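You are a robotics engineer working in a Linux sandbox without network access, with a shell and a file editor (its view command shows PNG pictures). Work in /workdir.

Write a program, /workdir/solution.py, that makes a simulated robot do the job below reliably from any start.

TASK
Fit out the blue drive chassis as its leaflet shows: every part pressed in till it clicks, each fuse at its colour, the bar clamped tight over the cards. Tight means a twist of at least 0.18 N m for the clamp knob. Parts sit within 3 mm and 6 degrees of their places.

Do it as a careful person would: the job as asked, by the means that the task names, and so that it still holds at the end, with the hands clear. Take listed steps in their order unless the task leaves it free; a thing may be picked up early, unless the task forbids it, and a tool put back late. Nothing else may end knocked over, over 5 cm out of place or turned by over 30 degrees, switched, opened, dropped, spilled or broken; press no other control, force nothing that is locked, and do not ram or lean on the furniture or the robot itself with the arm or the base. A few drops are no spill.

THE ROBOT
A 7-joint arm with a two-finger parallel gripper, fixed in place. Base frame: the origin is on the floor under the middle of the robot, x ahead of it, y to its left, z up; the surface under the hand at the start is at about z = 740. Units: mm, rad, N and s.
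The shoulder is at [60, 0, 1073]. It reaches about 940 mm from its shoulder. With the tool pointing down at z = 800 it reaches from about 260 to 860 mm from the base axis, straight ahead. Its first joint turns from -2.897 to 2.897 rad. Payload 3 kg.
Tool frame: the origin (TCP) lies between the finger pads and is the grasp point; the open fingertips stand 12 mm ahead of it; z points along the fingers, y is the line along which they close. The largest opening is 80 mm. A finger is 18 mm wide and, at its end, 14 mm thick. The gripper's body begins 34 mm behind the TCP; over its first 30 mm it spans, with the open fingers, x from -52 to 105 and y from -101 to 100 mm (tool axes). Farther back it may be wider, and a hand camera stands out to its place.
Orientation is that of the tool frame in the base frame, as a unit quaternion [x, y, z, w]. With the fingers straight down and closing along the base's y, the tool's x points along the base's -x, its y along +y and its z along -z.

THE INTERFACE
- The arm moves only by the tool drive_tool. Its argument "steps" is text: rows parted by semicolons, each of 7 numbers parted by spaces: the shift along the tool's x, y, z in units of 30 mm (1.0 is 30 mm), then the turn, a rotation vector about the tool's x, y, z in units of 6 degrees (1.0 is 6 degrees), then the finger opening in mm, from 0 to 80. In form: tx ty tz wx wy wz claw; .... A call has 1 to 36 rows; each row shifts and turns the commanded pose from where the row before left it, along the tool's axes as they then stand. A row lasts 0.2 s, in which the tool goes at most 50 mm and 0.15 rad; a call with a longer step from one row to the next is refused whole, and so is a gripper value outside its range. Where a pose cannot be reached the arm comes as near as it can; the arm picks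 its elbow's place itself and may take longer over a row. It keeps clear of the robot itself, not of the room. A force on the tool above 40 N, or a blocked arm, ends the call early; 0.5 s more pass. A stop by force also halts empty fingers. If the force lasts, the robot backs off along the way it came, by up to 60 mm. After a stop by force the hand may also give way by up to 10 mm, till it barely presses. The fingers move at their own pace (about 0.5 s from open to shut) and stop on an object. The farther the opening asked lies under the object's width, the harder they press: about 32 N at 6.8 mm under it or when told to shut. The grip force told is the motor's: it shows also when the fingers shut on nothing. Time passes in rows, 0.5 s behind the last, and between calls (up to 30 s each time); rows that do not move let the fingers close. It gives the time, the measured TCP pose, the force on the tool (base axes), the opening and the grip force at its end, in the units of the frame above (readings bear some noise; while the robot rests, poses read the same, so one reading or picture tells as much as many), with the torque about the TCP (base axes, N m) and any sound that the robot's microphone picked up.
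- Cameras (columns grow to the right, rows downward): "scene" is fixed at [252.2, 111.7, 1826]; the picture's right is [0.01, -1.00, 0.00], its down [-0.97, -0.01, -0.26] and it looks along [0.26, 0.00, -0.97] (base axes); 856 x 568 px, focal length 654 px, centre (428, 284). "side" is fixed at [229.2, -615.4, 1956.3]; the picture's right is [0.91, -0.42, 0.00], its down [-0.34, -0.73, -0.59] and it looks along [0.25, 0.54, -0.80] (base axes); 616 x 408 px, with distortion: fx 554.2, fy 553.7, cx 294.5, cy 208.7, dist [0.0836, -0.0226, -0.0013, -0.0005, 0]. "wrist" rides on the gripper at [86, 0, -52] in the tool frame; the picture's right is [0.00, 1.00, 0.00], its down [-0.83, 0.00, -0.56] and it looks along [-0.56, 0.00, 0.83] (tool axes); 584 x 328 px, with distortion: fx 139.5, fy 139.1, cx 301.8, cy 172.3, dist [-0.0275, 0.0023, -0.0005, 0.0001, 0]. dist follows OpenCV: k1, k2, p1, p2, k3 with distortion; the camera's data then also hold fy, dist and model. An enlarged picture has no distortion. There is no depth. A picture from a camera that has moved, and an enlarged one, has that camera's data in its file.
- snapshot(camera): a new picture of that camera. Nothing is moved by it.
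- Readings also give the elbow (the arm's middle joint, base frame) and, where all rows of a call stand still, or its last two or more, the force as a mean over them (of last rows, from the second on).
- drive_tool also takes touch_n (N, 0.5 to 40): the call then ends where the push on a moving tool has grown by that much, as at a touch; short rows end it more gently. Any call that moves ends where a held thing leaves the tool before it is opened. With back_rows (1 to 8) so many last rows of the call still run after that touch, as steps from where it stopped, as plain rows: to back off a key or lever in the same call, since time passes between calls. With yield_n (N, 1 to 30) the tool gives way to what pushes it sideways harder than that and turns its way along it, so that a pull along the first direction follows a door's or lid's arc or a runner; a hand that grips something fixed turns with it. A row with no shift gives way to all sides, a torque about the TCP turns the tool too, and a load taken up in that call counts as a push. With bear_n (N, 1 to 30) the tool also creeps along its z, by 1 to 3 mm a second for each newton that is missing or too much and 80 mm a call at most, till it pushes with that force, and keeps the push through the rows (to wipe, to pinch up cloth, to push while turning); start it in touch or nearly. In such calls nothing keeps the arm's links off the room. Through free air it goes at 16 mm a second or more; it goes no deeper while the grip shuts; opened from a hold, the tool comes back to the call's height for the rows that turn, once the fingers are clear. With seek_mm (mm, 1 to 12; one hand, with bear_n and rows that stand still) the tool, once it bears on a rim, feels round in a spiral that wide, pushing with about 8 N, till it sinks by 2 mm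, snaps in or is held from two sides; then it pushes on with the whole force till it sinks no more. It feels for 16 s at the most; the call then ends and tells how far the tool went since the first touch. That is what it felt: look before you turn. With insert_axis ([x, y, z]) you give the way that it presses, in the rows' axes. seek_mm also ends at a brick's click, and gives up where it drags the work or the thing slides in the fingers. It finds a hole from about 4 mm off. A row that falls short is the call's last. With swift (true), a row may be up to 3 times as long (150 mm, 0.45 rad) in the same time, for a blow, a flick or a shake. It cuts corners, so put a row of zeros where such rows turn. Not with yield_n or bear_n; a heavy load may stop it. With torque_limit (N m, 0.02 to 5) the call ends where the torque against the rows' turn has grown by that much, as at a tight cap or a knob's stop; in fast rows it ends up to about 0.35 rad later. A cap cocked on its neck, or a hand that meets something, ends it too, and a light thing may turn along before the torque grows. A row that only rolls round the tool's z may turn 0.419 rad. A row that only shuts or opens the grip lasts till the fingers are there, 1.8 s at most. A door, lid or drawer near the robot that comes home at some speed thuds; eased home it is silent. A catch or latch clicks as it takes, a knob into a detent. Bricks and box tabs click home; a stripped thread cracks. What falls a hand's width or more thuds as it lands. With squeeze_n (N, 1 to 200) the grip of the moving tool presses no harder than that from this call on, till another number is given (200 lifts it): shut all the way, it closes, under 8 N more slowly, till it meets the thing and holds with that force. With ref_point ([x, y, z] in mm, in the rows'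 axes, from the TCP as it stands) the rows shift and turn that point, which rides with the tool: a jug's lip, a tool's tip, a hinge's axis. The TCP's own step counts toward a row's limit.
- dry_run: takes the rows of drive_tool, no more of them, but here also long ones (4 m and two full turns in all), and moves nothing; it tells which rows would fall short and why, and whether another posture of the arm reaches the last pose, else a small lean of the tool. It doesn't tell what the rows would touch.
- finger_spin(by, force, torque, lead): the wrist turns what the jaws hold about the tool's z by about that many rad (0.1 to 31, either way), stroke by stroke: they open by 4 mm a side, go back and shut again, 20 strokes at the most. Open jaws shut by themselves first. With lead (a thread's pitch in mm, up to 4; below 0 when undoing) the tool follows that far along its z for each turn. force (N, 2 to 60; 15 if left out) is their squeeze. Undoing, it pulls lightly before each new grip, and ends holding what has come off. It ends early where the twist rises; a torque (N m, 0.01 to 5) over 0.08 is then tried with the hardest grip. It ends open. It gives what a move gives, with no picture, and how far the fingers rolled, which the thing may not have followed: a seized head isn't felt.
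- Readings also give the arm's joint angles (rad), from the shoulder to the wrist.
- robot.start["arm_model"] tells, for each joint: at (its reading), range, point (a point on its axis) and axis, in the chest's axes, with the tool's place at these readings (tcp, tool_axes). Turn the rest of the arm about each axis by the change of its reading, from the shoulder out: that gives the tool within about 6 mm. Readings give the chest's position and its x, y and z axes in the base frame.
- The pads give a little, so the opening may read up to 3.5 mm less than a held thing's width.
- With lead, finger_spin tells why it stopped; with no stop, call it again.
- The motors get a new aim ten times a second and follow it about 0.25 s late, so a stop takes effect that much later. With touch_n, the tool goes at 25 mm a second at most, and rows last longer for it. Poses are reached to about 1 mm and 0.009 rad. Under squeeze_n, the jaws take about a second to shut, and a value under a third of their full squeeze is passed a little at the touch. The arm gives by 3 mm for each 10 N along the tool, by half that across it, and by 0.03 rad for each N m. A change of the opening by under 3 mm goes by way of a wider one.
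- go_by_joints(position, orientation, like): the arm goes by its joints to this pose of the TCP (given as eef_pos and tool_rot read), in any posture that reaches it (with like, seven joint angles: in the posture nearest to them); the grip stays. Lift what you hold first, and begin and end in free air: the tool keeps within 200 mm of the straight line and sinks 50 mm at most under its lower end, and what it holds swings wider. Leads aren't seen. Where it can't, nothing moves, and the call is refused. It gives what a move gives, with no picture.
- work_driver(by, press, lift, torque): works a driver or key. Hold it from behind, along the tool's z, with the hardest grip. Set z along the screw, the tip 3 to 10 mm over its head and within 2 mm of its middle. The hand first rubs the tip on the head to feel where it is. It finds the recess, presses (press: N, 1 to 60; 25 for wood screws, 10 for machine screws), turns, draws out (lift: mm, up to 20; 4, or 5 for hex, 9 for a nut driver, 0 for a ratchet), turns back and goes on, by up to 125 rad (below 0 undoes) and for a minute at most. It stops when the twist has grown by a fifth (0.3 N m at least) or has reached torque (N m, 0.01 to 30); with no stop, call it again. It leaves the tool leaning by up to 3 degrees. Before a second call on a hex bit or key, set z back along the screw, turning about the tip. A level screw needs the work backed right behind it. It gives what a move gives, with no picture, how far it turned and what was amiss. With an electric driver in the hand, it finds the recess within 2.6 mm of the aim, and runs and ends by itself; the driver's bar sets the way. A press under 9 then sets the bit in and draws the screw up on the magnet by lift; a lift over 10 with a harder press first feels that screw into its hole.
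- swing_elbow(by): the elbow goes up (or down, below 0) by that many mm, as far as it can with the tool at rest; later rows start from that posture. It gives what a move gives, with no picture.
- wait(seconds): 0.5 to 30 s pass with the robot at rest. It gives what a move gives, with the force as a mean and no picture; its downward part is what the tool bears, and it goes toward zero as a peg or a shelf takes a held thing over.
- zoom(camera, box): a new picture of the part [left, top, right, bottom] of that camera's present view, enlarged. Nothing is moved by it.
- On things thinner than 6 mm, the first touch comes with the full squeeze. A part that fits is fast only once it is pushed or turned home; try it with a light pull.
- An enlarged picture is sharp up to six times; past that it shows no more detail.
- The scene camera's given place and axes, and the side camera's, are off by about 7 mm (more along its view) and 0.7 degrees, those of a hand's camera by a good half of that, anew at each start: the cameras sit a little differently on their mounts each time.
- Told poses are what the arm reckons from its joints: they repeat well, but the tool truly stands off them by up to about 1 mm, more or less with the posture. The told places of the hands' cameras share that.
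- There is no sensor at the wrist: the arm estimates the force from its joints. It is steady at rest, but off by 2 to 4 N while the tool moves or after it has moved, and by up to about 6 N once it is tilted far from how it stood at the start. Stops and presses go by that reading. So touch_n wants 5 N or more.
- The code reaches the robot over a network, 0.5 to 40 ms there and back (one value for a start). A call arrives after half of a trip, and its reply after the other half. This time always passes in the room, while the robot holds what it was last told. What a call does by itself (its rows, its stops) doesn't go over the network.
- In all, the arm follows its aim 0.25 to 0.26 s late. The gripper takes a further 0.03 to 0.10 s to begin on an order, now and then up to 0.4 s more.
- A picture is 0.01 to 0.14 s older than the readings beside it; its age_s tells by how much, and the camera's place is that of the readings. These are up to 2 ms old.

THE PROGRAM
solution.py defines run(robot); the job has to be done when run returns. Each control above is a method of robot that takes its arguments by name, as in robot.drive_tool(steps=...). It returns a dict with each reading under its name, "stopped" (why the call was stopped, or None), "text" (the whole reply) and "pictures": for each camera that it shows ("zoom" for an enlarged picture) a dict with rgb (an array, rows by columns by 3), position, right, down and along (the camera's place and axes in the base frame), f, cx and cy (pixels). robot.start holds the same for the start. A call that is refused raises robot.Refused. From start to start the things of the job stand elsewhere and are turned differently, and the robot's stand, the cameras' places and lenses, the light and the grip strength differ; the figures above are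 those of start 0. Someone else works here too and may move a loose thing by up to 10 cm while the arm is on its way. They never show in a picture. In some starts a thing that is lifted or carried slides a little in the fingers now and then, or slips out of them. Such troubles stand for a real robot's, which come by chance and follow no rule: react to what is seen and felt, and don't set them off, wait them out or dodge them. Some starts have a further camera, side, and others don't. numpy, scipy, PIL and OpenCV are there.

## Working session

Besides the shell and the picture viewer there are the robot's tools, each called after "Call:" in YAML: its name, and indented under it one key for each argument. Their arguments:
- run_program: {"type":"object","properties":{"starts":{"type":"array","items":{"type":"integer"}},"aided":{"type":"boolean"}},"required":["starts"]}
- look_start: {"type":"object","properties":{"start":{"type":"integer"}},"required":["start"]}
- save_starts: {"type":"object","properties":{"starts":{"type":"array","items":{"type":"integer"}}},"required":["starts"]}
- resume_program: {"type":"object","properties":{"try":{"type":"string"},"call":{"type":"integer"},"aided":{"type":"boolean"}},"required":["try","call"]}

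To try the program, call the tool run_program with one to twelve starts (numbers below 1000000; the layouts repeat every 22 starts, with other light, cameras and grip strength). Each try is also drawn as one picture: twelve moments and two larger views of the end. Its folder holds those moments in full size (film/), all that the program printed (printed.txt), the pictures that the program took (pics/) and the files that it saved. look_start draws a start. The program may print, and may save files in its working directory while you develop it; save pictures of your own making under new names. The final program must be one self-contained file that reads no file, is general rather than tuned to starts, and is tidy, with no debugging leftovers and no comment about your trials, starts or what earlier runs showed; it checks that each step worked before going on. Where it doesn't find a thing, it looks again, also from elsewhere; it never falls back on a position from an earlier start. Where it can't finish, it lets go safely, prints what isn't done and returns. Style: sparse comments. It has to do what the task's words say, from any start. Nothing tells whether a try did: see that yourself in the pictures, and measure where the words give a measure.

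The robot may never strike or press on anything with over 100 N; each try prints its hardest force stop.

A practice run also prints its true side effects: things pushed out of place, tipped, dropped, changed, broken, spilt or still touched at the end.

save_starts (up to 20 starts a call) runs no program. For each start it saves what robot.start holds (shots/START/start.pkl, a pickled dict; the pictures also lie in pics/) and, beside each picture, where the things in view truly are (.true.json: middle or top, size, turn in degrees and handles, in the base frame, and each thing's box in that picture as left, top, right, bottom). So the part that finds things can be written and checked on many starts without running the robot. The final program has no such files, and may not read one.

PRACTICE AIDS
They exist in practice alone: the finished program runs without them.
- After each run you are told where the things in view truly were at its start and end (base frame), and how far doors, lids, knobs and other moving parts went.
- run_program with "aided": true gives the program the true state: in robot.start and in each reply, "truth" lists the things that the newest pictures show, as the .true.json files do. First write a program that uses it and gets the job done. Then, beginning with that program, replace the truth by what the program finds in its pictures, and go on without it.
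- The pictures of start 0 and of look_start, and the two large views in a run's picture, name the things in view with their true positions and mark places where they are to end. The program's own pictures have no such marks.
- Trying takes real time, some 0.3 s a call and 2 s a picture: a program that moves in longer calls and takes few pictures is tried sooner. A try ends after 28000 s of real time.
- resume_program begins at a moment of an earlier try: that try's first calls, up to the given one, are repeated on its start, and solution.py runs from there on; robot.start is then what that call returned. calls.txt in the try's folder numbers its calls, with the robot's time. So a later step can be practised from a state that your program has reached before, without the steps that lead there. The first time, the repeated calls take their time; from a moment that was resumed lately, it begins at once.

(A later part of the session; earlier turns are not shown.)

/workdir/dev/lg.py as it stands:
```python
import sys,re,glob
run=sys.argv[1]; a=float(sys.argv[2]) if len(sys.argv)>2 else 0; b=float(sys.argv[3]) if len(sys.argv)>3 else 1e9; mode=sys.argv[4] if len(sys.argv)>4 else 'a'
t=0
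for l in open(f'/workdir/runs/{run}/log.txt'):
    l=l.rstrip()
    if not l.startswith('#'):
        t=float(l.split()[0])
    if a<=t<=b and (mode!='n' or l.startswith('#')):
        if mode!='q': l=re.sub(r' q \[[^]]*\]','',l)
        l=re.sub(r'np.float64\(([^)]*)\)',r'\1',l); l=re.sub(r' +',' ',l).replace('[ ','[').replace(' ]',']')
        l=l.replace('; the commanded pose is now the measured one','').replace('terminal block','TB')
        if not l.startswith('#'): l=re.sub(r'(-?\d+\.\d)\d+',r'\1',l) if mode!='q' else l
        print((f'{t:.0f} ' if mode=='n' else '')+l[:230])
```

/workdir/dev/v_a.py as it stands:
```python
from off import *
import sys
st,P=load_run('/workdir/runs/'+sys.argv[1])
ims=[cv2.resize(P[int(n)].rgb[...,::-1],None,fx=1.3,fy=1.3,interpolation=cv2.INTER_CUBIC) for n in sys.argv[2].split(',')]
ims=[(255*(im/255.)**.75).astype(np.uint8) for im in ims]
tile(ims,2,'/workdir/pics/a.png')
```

View /workdir/pics/a.png

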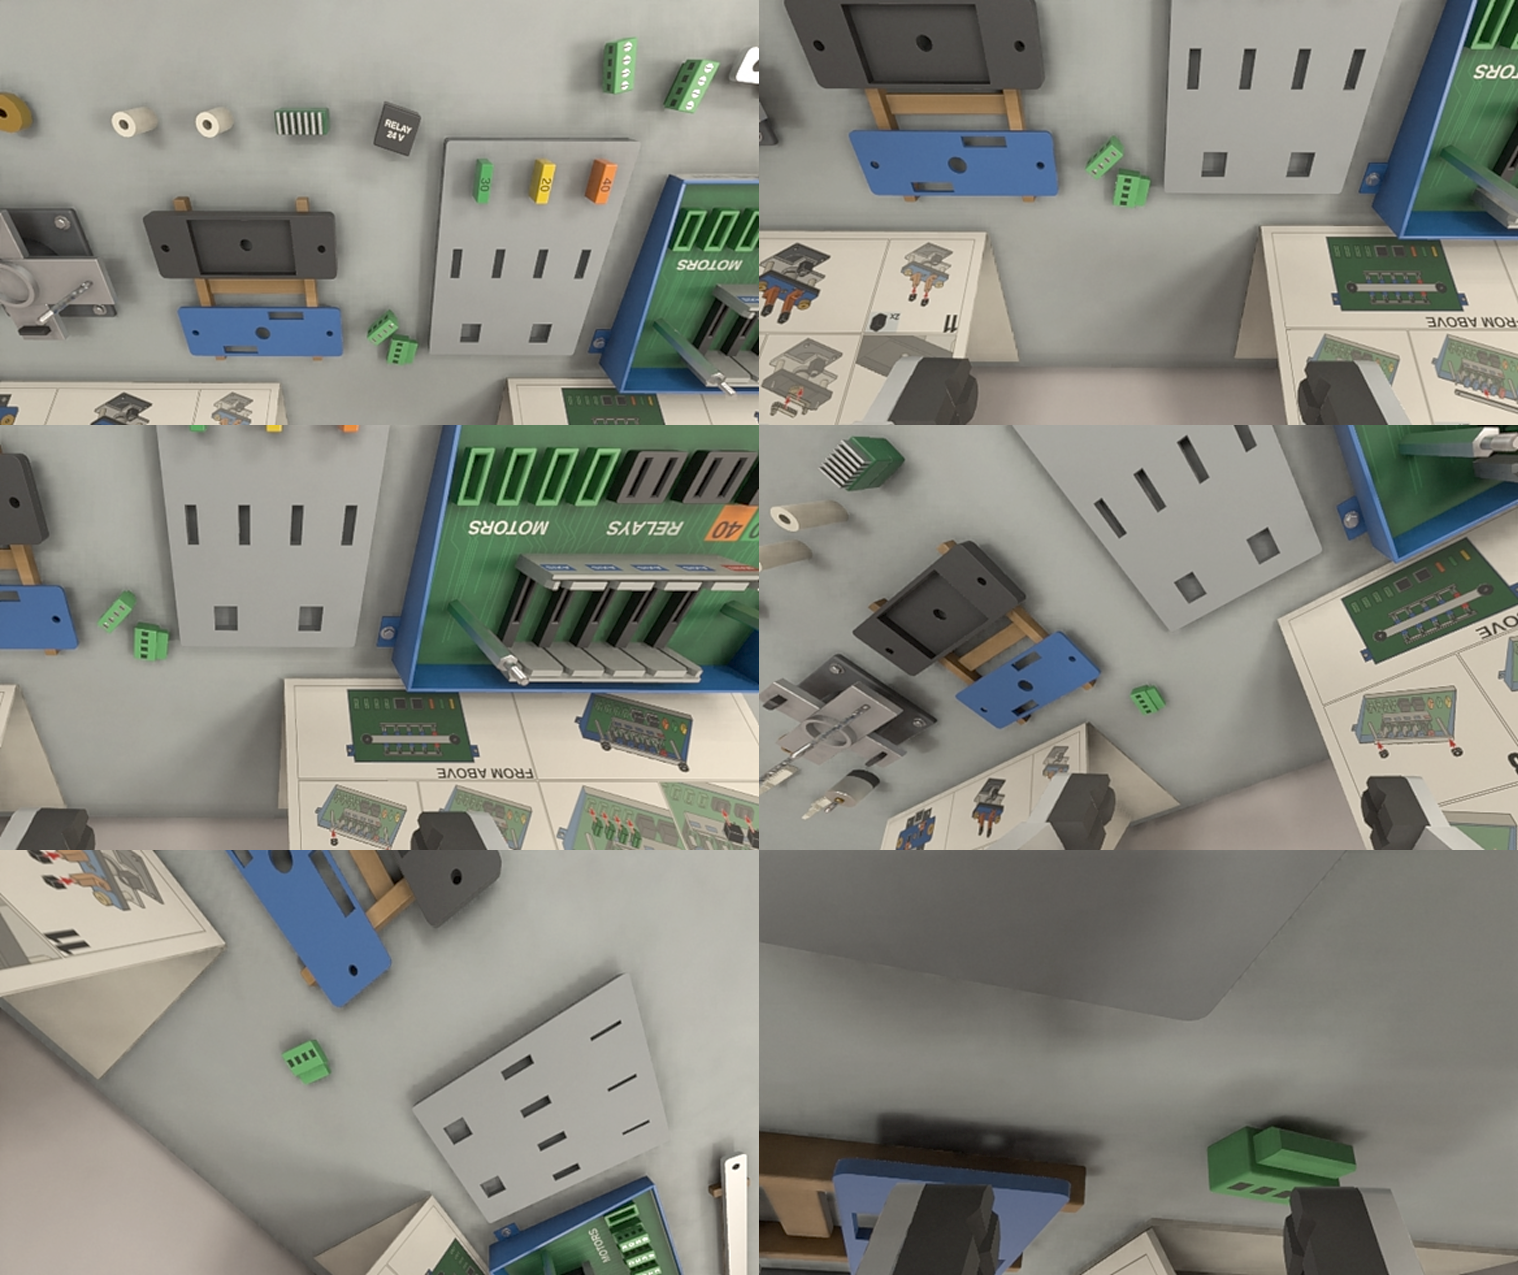

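```bash
cd /workdir; cut -c1-110 runs/022_start36/printed.txt | head -30; python3 dev/lg.py 022_start36 400 1400 n | grep -v -e spots -e "chassis" | cut -c1-170 | head -150
```

```text
At 438 s the green fuse slipped out of the fingers.
At 552 s the orange fuse slipped out of the fingers.
At 586 s the orange fuse did not sit in the fingers as expected.
At 700 s the relay slipped out of the fingers.
At 772 s the relay is no longer where it was.
At 992 s the arm was stopped in row 2: the force on the tool passed its limit at 45 N (the readings are from a
At 1045 s the arm was stopped in row 3: the force on the tool passed its limit at 40 N (the readings are from 
At 1098 s the arm was stopped in row 3: the force on the tool passed its limit at 40 N (the readings are from 
At 1154 s the arm was stopped in row 3: the force on the tool passed its limit at 40 N (the readings are from 
At 1213 s the arm was stopped in row 2: the force on the tool passed its limit at 40 N (the readings are from 
At 1272 s the arm was stopped in row 6: the force on the tool passed its limit at 40 N (the readings are from 
At 1326 s the arm was stopped in row 2: the force on the tool passed its limit at 40 N (the readings are from 
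At 1367 s the arm was stopped in row 2: the force on the tool passed its limit at 46 N (the readings are from 
At 1416 s the arm was stopped in row 3: the force on the tool passed its limit at 40 N (the readings are from 
At 1476 s the arm was stopped in row 3: the force on the tool passed its limit at 40 N (the readings are from 
At 1538 s the arm was stopped in row 7: the force on the tool passed its limit at 40 N (the readings are from 
At 1594 s the arm was stopped in row 3: the force on the tool passed its limit at 40 N (the readings are from 
At 1647 s the terminal block slipped out of the fingers.
At 1730 s the arm was stopped in row 3: the force on the tool passed its limit at 40 N (the readings are from 
At 1796 s the terminal block did not go in.
At 1895 s the terminal block did not sit in the fingers as expected.
At 2070 s the terminal block did not go in.
At 2140 s the terminal block is no longer where it was.
At 2307 s the arm was stopped in row 7: the force on the tool passed its limit at 40 N (the readings are from 
At 2364 s the arm was stopped in row 7: the force on the tool passed its limit at 40 N (the readings are from 
At 2439 s the terminal block did not go in.
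At 2515 s the terminal block did not go in.
Traceback (most recent call last):
  File "solution.py", line 2422, in run
    job.work()
402 # sight 65 yellow fuse [0.44 -1.04 0.04 0.23 -0.25 0.13] 77 0.97
408 # in hand 66 yellow fuse [-1.15 -0.01 -1.27 -0.15 1.04 0.03] merit 0.71 moved 2.0
408 # deliver 0.22 True [-56.5 125. 45.4] 0.0 1.38
415 # in hand 67 yellow fuse [0. 0.03 0.06 -0.19 -0.25 0.] merit 0.85 moved 0.19
420 # pushed to 0.52 True
423 # DONE yellow fuse 89.1
423 # plan green fuse [-188.98 -394.62 4.87] cost 39.26 home False tilt 4.85 opening 43.5 [-0.87 9.96 -15.75]
429 # sight 68 green fuse [-0.45 -0.01 -0.73 -0.15 -0.76 0.28] 131 0.88
435 # in hand 69 green fuse [0.17 -0.31 0.26 -0.24 -0.46 0.14] merit 0.85 moved 0.49
435 # deliver 31.68 False [-180.69 285.38 4.45] 90.0 5.64
438 # TROUBLE the green fuse slipped out of the fingers
448 # confirm green fuse [-187.78 -38.73 4.98] -0.93
448 # examine [-187.78 -38.73 4.98] [('green fuse', -0.21, 0.76)] [70, 72, 71]
461 # examine [-202.78 -83.73 13.32] [('green fuse', 0.82, 0.22), ('TB', 0.19, 0.13)] [70, 72, 71]
461 # found green fuse [-203.87 -84.71 4.74] up [-0.01 1. 0.07] yaw -93.58 merit 0.82
461 # plan green fuse [-203.87 -84.71 4.74] cost 22.69 home False tilt 21.26 opening 34.8 [0. 10.88 -5.68]
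468 # sight 77 green fuse [0.36 0.13 -0.85 0.52 0.1 0.12] 78 0.72
477 # in hand 78 green fuse [0.48 -0.04 -0.18 0.1 -2.43 -0.07] merit 0.79 moved 1.08
477 # deliver 14.3 False [-24. -278.92 39.16] 12.83 54.64
484 # in hand 79 green fuse [1.34 0.18 -0.58 0.02 -2.4 -0.04] merit 0.91 moved 1.53
484 # tray [-0.75 0.3 0.07 -0.02 -0.03 -0.33] 0.66
502 # confirm green fuse [-24.9 -281.45 28.63] 0.06
502 # examine [-24.9 -281.45 28.63] [('green fuse', 0.93, 0.44)] [80, 82, 81]
502 # found green fuse [-25.18 -286.48 28.08] up [0.1 0.33 0.94] yaw -1.69 merit 0.93
502 # plan green fuse [-25.18 -286.48 28.08] cost 4.24 home True tilt 5.0 opening 27.74 [0.61 0. -3.78]
512 # sight 83 green fuse [1.05 1.36 -0.23 -0.53 -0.55 0.25] 110 0.94
519 # in hand 84 green fuse [-0.15 0.01 -1.35 -0.16 0.28 0.02] merit 0.84 moved 1.44
519 # deliver 0.33 True [-56.5 98. 45.4] 0.0 5.28
526 # in hand 85 green fuse [-0.11 0.07 -0.04 -0.23 -0.66 0.03] merit 0.84 moved 0.48
531 # pushed to 0.89 True
534 # DONE green fuse 99.74
534 # plan orange fuse [-228.1 -169.3 5.06] cost 38.39 home False tilt 0.96 opening 42.5 [2. 9. -15.75]
539 # sight 86 orange fuse [-0.51 0. -0.96 -0.45 0.23 0.43] 131 0.87
546 # in hand 87 orange fuse [-0.2 -0.15 -0.22 -0.03 1.01 -0.06] merit 0.78 moved 0.48
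546 # deliver 32.29 False [-180.69 285.37 5.93] 90.0 4.86
552 # TROUBLE the orange fuse slipped out of the fingers
558 # confirm orange fuse [-189.72 280.98 5.9] -0.93
558 # examine [-189.72 280.98 5.9] [('orange fuse', -0.27, 0.38)] [88, 90, 89]
569 # examine [-225.72 265.98 12.24] [('orange fuse', 0.82, 0.23)] [88, 90, 89]
569 # found orange fuse [-225.17 264.27 4.26] up [0.02 1. 0.02] yaw -1.13 merit 0.82
569 # plan orange fuse [-225.17 264.27 4.26] cost 23.95 home False tilt 38.66 opening 40.8 [0. 11.76 -6.1]
576 # sight 95 orange fuse [-0.62 0.01 -0.32 0.03 -0.11 0.11] 116 0.79
581 # in hand 96 orange fuse [-2.11 0.1 -0.62 -0.02 -0.51 0.03] merit 0.45 moved 2.41
586 # TROUBLE the orange fuse did not sit in the fingers as expected
594 # examine [-226.05 262.48 4.2] [('orange fuse', 0.79, 0.23)] [97, 99, 98]
594 # found orange fuse [-225.72 264.72 4.29] up [0.01 1. 0.02] yaw -1.42 merit 0.79
594 # plan orange fuse [-225.72 264.72 4.29] cost 31.79 home False tilt 38.76 opening 40.8 [0. 11.52 -8.92]
598 # sight 100 orange fuse [-0.4 -0.03 -0.43 0.01 0.08 0.1] 117 0.78
604 # in hand 101 orange fuse [-2.12 0.04 -1.35 0. 0.21 0.] merit 0.47 moved 2.5
604 # deliver 32.8 False [-179.25 280. 4.45] 90.0 39.94
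610 # in hand 102 orange fuse [-0.55 0.1 0.09 0.06 1.29 -0.04] merit 0.78 moved 0.71
620 # confirm orange fuse [-189.56 279.91 3.81] 0.81
620 # found orange fuse [-189.94 280.06 4.16] up [0.01 1. 0.01] yaw 90.13 merit 0.81
620 # plan orange fuse [-189.94 280.06 4.16] cost 23.45 home False tilt 44.41 opening 40.8 [0. 12.02 -7.21]
624 # sight 106 orange fuse [-0.67 0.04 -0.02 0.08 -0.04 0.03] 98 0.87
629 # in hand 107 orange fuse [0.08 0.1 -0.02 -0.03 -0.47 0.02] merit 0.74 moved 0.19
629 # deliver 11.53 False [-24. -242.39 39.23] 8.83 35.72
636 # in hand 108 orange fuse [-0.06 0.03 0. 0.01 -0.56 0.] merit 0.81 moved 0.34
636 # tray [0.88 0.22 -0.15 -0.06 0.09 -0.06] 0.79
651 # confirm orange fuse [-22.43 -243.85 29.24] 0.2
651 # examine [-22.43 -243.85 29.24] [('orange fuse', 0.92, 0.47)] [109, 110, 111]
651 # found orange fuse [-22.84 -248.59 27.38] up [0.09 0.33 0.94] yaw -2.13 merit 0.92
651 # plan orange fuse [-22.84 -248.59 27.38] cost 4.13 home True tilt 5.0 opening 27.59 [0.61 0. -3.78]
660 # sight 112 orange fuse [-0.46 1.15 0.11 -0.1 -0.24 0.44] 109 0.92
666 # in hand 113 orange fuse [-0.14 0. -0.94 0.1 -0.42 -0.01] merit 0.73 moved 1.08
666 # deliver 0.27 True [-56.5 71. 45.4] 0.0 4.71
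673 # in hand 114 orange fuse [-0.09 0.01 -0.04 0.02 -0.3 -0.] merit 0.79 moved 0.25
684 # pushed to 0.7 True
687 # DONE orange fuse 112.59
687 # plan relay [-214.99 -266.96 22.64] cost 0.21 home True tilt 0.87 opening 39.8 [-0. 0. -1.]
695 # sight 115 relay [0.08 0.49 -0.02 -0.7 -0. 0.1] 130 0.98
700 # TROUBLE the relay slipped out of the fingers
707 # confirm relay [-214.77 -267.46 22.58] 0.94
707 # found relay [-214.89 -267.59 22.88] up [-0.01 0.01 1.] yaw -162.82 merit 0.94
707 # plan relay [-214.89 -267.59 22.88] cost 0.81 home True tilt 5.41 opening 39.8 [1.91 0. -14.17]
713 # sight 119 relay [-0.27 0.39 -0.18 -0.53 -0.12 -0.05] 130 0.98
719 # in hand 120 relay [-0.36 0.02 0.07 -0.08 -0.74 0.06] merit 0.91 moved 0.67
719 # deliver 0.58 True [-56.5 33. 49.] 0.0 4.27
723 # in hand 121 relay [0.03 -0.05 0.07 -0.02 -0.38 0.17] merit 0.86 moved 0.23
727 # pushed to 18.31 False
734 # sought to 17.25 False
735 # deliver 0.56 True [-56.5 33. 49.] 0.0 3.89
737 # in hand 122 relay [0.51 0.14 10.04 -0.01 -0.34 -0.01] merit 0.43 moved 10.12
737 # deliver 0.13 True [-56.5 33. 49.] 0.0 3.55
740 # in hand 123 relay [0.08 0.4 1.35 0.02 5.89 0.03] merit 0.5 moved 4.1
740 # deliver 0.9 True [-56.5 33. 49.] 0.0 9.47
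743 # in hand 124 relay [-0.18 -0.08 -0.35 0.1 -2.03 -0.02] merit 0.83 moved 1.53
750 # pushed to 8.52 False
761 # sought to 3.35 True
763 # DONE relay 123.23
763 # plan relay [23.37 -172.04 23.49] cost 13.35 home False tilt 9.62 opening 38.8 [-0. -1. -11.27]
772 # sight 125 relay [2.49 3.21 1.17 -0.05 -0.05 0.04] 130 0.07
772 # TROUBLE the relay is no longer where it was
780 # confirm relay [23.37 -172.04 23.49] -0.28
780 # examine [23.37 -172.04 23.49] [('relay', -0.35, 0.01)] [126, 128, 127]
791 # examine [50.37 -184.04 23.72] [('relay', 0.02, 0.16), ('knob', 0.3, 0.05)] [126, 127, 128]
798 # examine [57.99 -178.5 15.79] [('relay', 0.08, 0.12), ('knob', 0.14, 0.16), ('knob', 0.18, 0)] [126, 134, 127, 133, 128]
798 # examine [68.37 -181.04 14.56] [('relay', -0.06, 0.09), ('knob', 0.18, 0.25)] [126, 134, 127]
798 # examine [41.37 -169.04 21.39] [('relay', -0.38, 0.01), ('knob', 0.15, 0.1)] [126, 134, 127]
815 # examine [116.37 -25.04 22.11] [('relay', -0.6, 0.01), ('knob', -0.52, 0.04)] [135, 137, 136]
815 # examine [116.37 -55.04 25.07] [('relay', -0.46, 0.03), ('knob', -0.09, 0.01)] [135, 136, 137]
822 # examine [119.37 -88.04 30.07] [('relay', -0.56, 0.0), ('knob', 0.23, 0.06)] [138, 137, 133]
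827 # examine [116.41 -88.9 14.66] [('relay', -0.54, 0.0), ('knob', 0.19, 0.04), ('knob', 0.18, 0)] [135, 139, 138, 137, 133]
836 # examine [-56.5 -12. 36.] [('relay', -0.1, 0.0)] [140, 141, 142]
872 # examine [-246. -88. 26.93] [('relay', -0.0, 0.01), ('knob', 0.79, 0.4)] [154, 155, 156]
881 # examine [-216. 164. 25.4] [('relay', -0.11, 0.0), ('knob', 0.78, 0.4)] [157, 159, 158]
891 # examine [120. -109. 26.48] [('relay', -0.5, 0.0), ('knob', 0.02, 0.01)] [160, 161, 162]
901 # examine [48. -199. 28.98] [('relay', 0.24, 0.19), ('knob', 0.2, 0.09)] [163, 164, 165]
911 # examine [51.46 -184.25 14.04] [('relay', 0.19, 0.18), ('knob', 0.19, 0.0), ('relay', 0.19, 0)] [163, 167, 166, 165, 164]
911 # examine [117. -127. 27.64] [('relay', -0.56, 0.0), ('knob', 0.13, 0.05)] [160, 167, 161]
919 # examine [123. -73. 27.58] [('relay', -0.55, 0.0), ('knob', 0.06, 0.04)] [168, 162, 161]
932 # examine [-56.5 -48. 32.6] [('relay', -0.22, 0.01)] [169, 171, 170]
932 # plan TB [-230.48 -145.8 18.92] cost 0.18 home True tilt 0.64 opening 25.0 [-0. 0. 0.6]
943 # sight 172 TB [-0.01 -1.57 -0.02 0.6 0.26 0.07] 134 0.95
949 # in hand 173 TB [-0.04 -0.02 0.1 0.04 -0.56 -0.] merit 0.49 moved 0.4
949 # deliver 0.06 True [-56.5 -48. 42.] 0.0 0.17
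956 # in hand 174 TB [-1.35 0.07 -0.98 -0. 0.74 -0.02] merit 0.75 moved 1.8
962 # pushed to 7.56 False
967 # pressed -0.43 True
968 # DONE TB 183.04
974 # examine [-56.5 -102. 32.6] [('relay', -0.18, 0.0)] [175, 177, 176]
974 # plan TB [-290.22 -277.71 18.79] cost 0.91 home True tilt 1.63 opening 25.0 [-0. 0. 0.6]
983 # sight 178 TB [0.08 -0.53 0.01 0.41 -0.12 -0.52] 132 0.91
988 # in hand 179 TB [0.01 0.06 -0.11 0.04 -0.07 -0.07] merit 0.86 moved 0.15
988 # deliver 0.14 True [-56.5 -102. 42.] 0.0 0.25
992 # TROUBLE the arm was stopped in row 2: the force on the tool passed its limit at 45 N (the readings are from after the stop)
992 # deliver 9.0 False [-240. -280. 28.] 0.0 0.25
995 # in hand 180 TB [-1.24 -0.4 -2.6 -0.04 -0.49 -0.06] merit 0.57 moved 3.12
995 # deliver 9.0 False [-240. -280. 28.] 0.0 0.74
997 # in hand 181 TB [0.05 -0.08 -0.03 -0.09 -0.13 -0.04] merit 0.7 moved 0.12
1012 # confirm TB [-239.9 -280.9 17.51] 0.37
1012 # examine [-239.9 -280.9 17.51] [('TB', 1.16, 0.49)] [182, 183, 184]
1012 # found TB [-245.62 -279.93 18.68] up [-0.01 0. 1.] yaw 179.58 merit 1.16
1020 # examine [-56.5 -102. 32.6] [('relay', -0.09, 0.0)] [185, 187, 186]
1020 # plan TB [-245.62 -279.93 18.68] cost 0.04 home True tilt 4.65 opening 25.0 [-0.17 0. -7.41]
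1030 # sight 188 TB [0.38 -1.59 0.07 0.17 0.08 -0.03] 134 0.92
1037 # in hand 189 TB [0.08 0.03 -0.3 -0.01 0.98 -0.1] merit 0.68 moved 0.7
1037 # deliver 0.08 True [-56.5 -102. 42.] 0.0 5.83
1045 # TROUBLE the arm was stopped in row 3: the force on the tool passed its limit at 40 N (the readings are from after the stop)
1045 # deliver 9.33 False [-240. -280. 28.] 0.0 5.83
1050 # in hand 190 TB [-2.56 -0.15 -4.25 0.02 0.08 0.03] merit 0.53 moved 4.99
1050 # deliver 9.33 False [-240. -280. 28.] 0.0 5.91
1052 # in hand 191 TB [0.09 -0.12 -0.11 -0.12 0.22 0.01] merit 0.66 moved 0.24
1067 # confirm TB [-239.75 -280.36 18.02] 0.05
1067 # examine [-239.75 -280.36 18.02] [('TB', 1.16, 0.47)] [192, 194, 193]
1067 # found TB [-236.19 -282.68 19.01] up [-0. -0.01 1.] yaw 120.55 merit 1.16
1076 # examine [-56.5 -102. 32.6] [('relay', -0.16, 0.01)] [195, 197, 196]
1076 # plan TB [-236.19 -282.68 19.01] cost 0.1 home True tilt 4.73 opening 25.0 [-0.17 0. -7.41]
1085 # sight 198 TB [0.7 -0.55 0.11 0.17 0.13 -0.04] 134 0.95
1092 # in hand 199 TB [-0.02 0.03 -0.59 -0.01 0.14 -0.08] merit 0.8 moved 0.63
```

View /workdir/runs/022_start36/film.png

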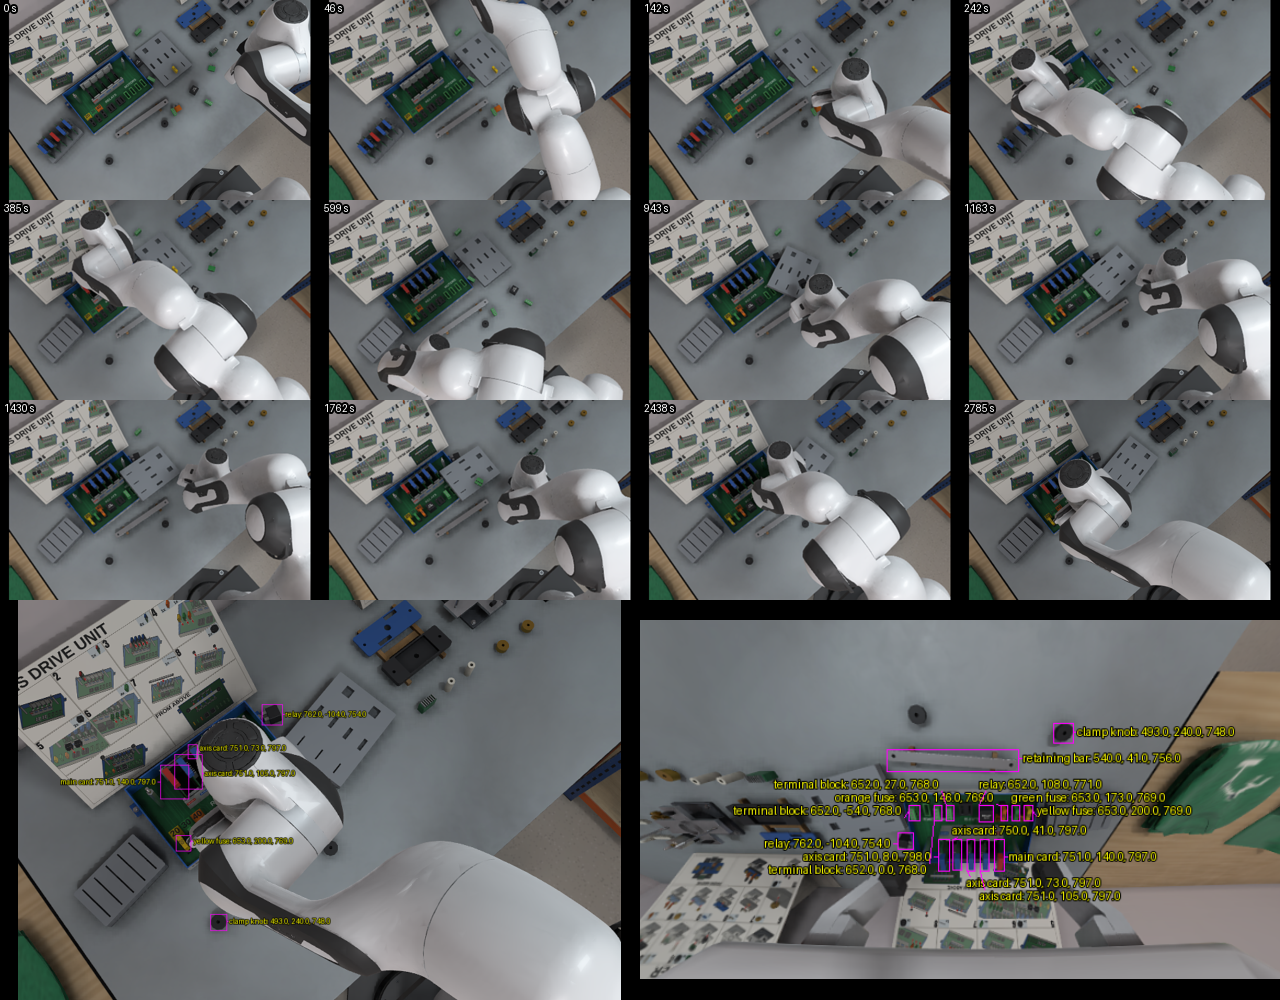

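```bash
cd /workdir; python3 dev/lg.py 022_start36 760 776 a; python3 dev/v_a.py 022_start36 124,125,126,129,131,141
```

```text
760.8 [-63.8 32.3 49.1] tilt [-1.1 -10.1] yaw 0.2 err [-4.8 3.0 -5.3] F [-1.8, 0.5, 1.1] Tz 0.0 w 27.4 21.8 the tool went since the first touch: [-3.8, 0.6, -5.2] heard: snap stopped in row 2: it sank and bears again, or is held f
# sought to 3.35 True
761.9 [-63.8 32.3 49.0] tilt [-1.1 -10.1] yaw 0.2 err [-0. -0. -0.1] F [-1.5, 0.4, -1.1] Tz 0.1 w 30.4 0.0
763.4 [-63.4 33.4 74.6] tilt [-1.1 -10.1] yaw 0.2 err [0.4 0.5 -0.4] F [-1.3, 0.0, -0.5] Tz -0.1 w 30.4 0.1
# DONE relay 123.23
# plan relay [23.37 -172.04 23.49] cost 13.35 home False tilt 9.62 opening 38.8 [-0. -1. -11.27]
767.6 [-64.7 33.1 149.9] tilt [-1.1 -10.1] yaw 0.2 err [-0.9 0.2 -1.1] F [-1.6, 0.6, -1.2] Tz -0.0 w 30.4 0.1
772.1 [24.7 -172.3 71.1] tilt [9.2 -0.2] yaw 89.9 err [1.5 0.0 0.0] F [-1.6, 0.0, -0.7] Tz 0.0 w 38.4 0.1
# sight 125 relay [2.49 3.21 1.17 -0.05 -0.05 0.04] 130 0.07
# TROUBLE the relay is no longer where it was
773.0 [23.9 -172.3 90.1] tilt [9.1 -0.1] yaw 89.9 err [0.2 -0.0 -0.9] F [-1.6, -0.3, -0.5] Tz -0.0 w 38.4 0.0
774.7 [31.2 -86.9 199.9] tilt [0.1 -0.0] yaw 90.0 err [-0.3 -0.3 -0.3] F [-0.7, 0.7, -1.0] Tz 0.0 w 80.1 0.0
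```

View /workdir/pics/a.png

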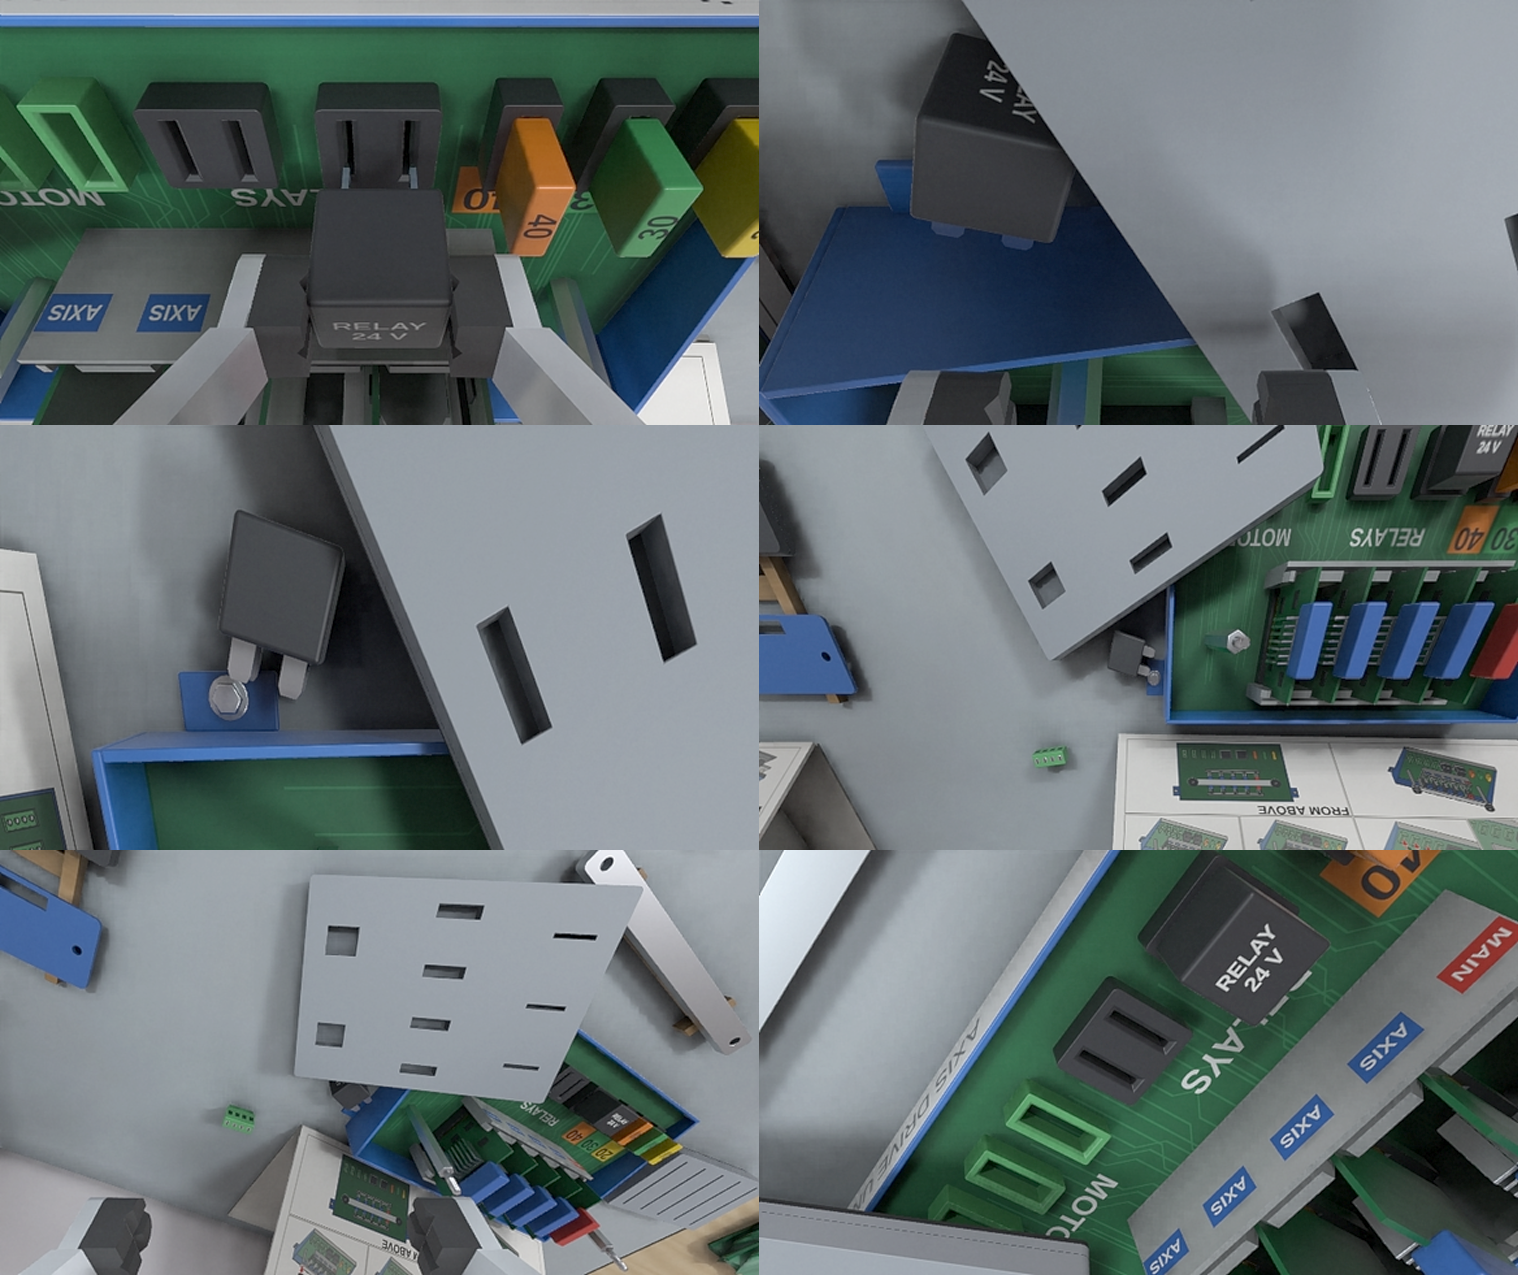

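```bash
cd /workdir; python3 dev/v_a.py 022_start36 112,113,114,115,118,121; python3 dev/lg.py 022_start36 658 690 a
```

```text
660.0 [-22.4 -248.5 69.4] tilt [0.3 5.0] yaw 178.9 err [-0.2 0.0 -0.5] F [-0.5, 2.0, -1.1] Tz 0.1 w 27.9 0.1
# sight 112 orange fuse [-0.46 1.15 0.11 -0.1 -0.24 0.44] 109 0.92
660.8 [-22.3 -247.1 56.1] tilt [-0.0 4.6] yaw 178.9 err [0.3 0.3 -0.2] F [-0.4, -0.2, 0.2] Tz -0.0 w 27.9 0.1
662.3 [-22.6 -248.3 34.4] tilt [-0.0 4.7] yaw 179.3 err [0.0 -0.8 -0.4] F [0.0, 0.6, -0.3] Tz 0.0 w 27.9 0.1
663.4 [-22.9 -247.1 34.7] tilt [0.0 4.7] yaw 179.3 err [-0.2 0.3 -0.1] F [0.2, 2.1, -0.1] Tz 0.0 w 8.7 22.1
664.8 [-23.2 -247.5 56.8] tilt [0.0 4.6] yaw 179.3 err [-0.5 -0.0 0.] F [-2.6, 0.8, -5.0] Tz 0.1 w 8.5 22.2
665.7 [-23.4 -247.6 56.5] tilt [0.0 4.7] yaw 179.3 err [-0.7 -0.1 -0.3] F [-2.2, 1.0, -4.9] Tz 0.1 w 8.5 21.9
# in hand 113 orange fuse [-0.14 0. -0.94 0.1 -0.42 -0.01] merit 0.73 moved 1.08
# deliver 0.27 True [-56.5 71. 45.4] 0.0 4.71
673.2 [-57.2 70.9 62.8] tilt [0.1 -4.6] yaw -0.1 err [-0.3 -0.0 0.3] F [0.0, -0.2, -0.9] Tz -0.0 w 8.5 22.0
# in hand 114 orange fuse [-0.09 0.01 -0.04 0.02 -0.3 -0.] merit 0.79 moved 0.25
# chassis [-0.29 -1.01 -0.5 0.19 0.03 -0.29] 0.81
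674.1 [-57.0 69.2 62.7] tilt [0.3 -4.3] yaw -0.1 err [-0.1 -0.8 0.0] F [-0.2, 1.0, -0.8] Tz -0.1 w 8.5 22.5
674.8 [-57.3 70.9 62.7] tilt [0.3 -4.3] yaw -0.1 err [-0.5 0.3 0.1] F [0.6, 0.2, 0.0] Tz -0.1 w 8.5 21.8
675.5 [-56.3 70.0 62.4] tilt [0.3 -4.3] yaw -0.1 err [0.1 -0.0 -0.1] F [0.9, 1.4, 0.0] Tz -0.0 w 8.5 21.6
676.2 [-56.3 70.1 62.5] tilt [0.3 -4.3] yaw -0.1 err [0.4 0. -0.1] F [0.8, 1.2, -0.1] Tz -0.0 w 8.5 21.6
676.9 [-57.8 70.1 62.7] tilt [0.3 -4.3] yaw -0.1 err [-0.7 0.0 -0.] F [1.1, 1.6, -0.5] Tz -0.1 w 8.5 22.2
677.7 [-56.3 70.2 62.5] tilt [0.3 -4.3] yaw -0.1 err [0.1 0.1 -0.1] F [-0.7, 1.7, -1.1] Tz 0.0 w 8.5 22.1
678.4 [-56.3 70.2 62.7] tilt [0.3 -4.3] yaw -0.1 err [0.4 0.2 -0.] F [-1.0, 1.5, -1.5] Tz 0.0 w 8.5 22.4
679.1 [-56.8 69.2 62.8] tilt [0.3 -4.3] yaw -0.1 err [0.3 -0.6 0.0] F [-0.6, 0.7, -1.5] Tz 0.0 w 8.5 21.9
680.2 [-57.3 69.7 52.0] tilt [0.3 -4.3] yaw -0.1 err [-0.2 -0.1 -0.2] F [-0.8, 1.5, 0.4] Tz -0.1 w 8.5 21.8
680.9 [-57.3 69.7 52.1] tilt [0.3 -4.3] yaw -0.1 err [-0.5 -0.3 -0.2] F [-0.6, 1.8, 0.3] Tz -0.0 w 8.5 21.7
681.6 [-56.9 70.4 52.2] tilt [0.3 -4.3] yaw -0.1 err [-0.4 0.1 -0.2] F [0.1, 0.6, -0.7] Tz 0.1 w 8.5 21.8
682.4 [-56.9 70.3 52.2] tilt [0.3 -4.3] yaw -0.1 err [-0.4 0.2 -0.2] F [-0.1, 0.9, -0.7] Tz 0.1 w 8.5 21.7
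683.7 [-57.7 70.4 40.9] tilt [0.3 -4.0] yaw -0.1 err [-1.2 0.3 4.4] F [-8.9, -1.0, 10.7] Tz -0.0 w 8.5 22.1 heard: snap
# pushed to 0.7 True
685.2 [-57.8 70.4 40.9] tilt [0.3 -3.9] yaw -0.1 err [-1.3 0.3 4.4] F [-1.0, -0.6, -1.3] Tz -0.1 w 11.6 0.0
686.7 [-56.8 69.8 62.3] tilt [0.2 -4.3] yaw -0.1 err [-0.3 -0.1 0.2] F [-1.1, 0.3, -1.3] Tz -0.0 w 11.6 0.0
# DONE orange fuse 112.59
# plan relay [-214.99 -266.96 22.64] cost 0.21 home True tilt 0.87 opening 39.8 [-0. 0. -1.]
```

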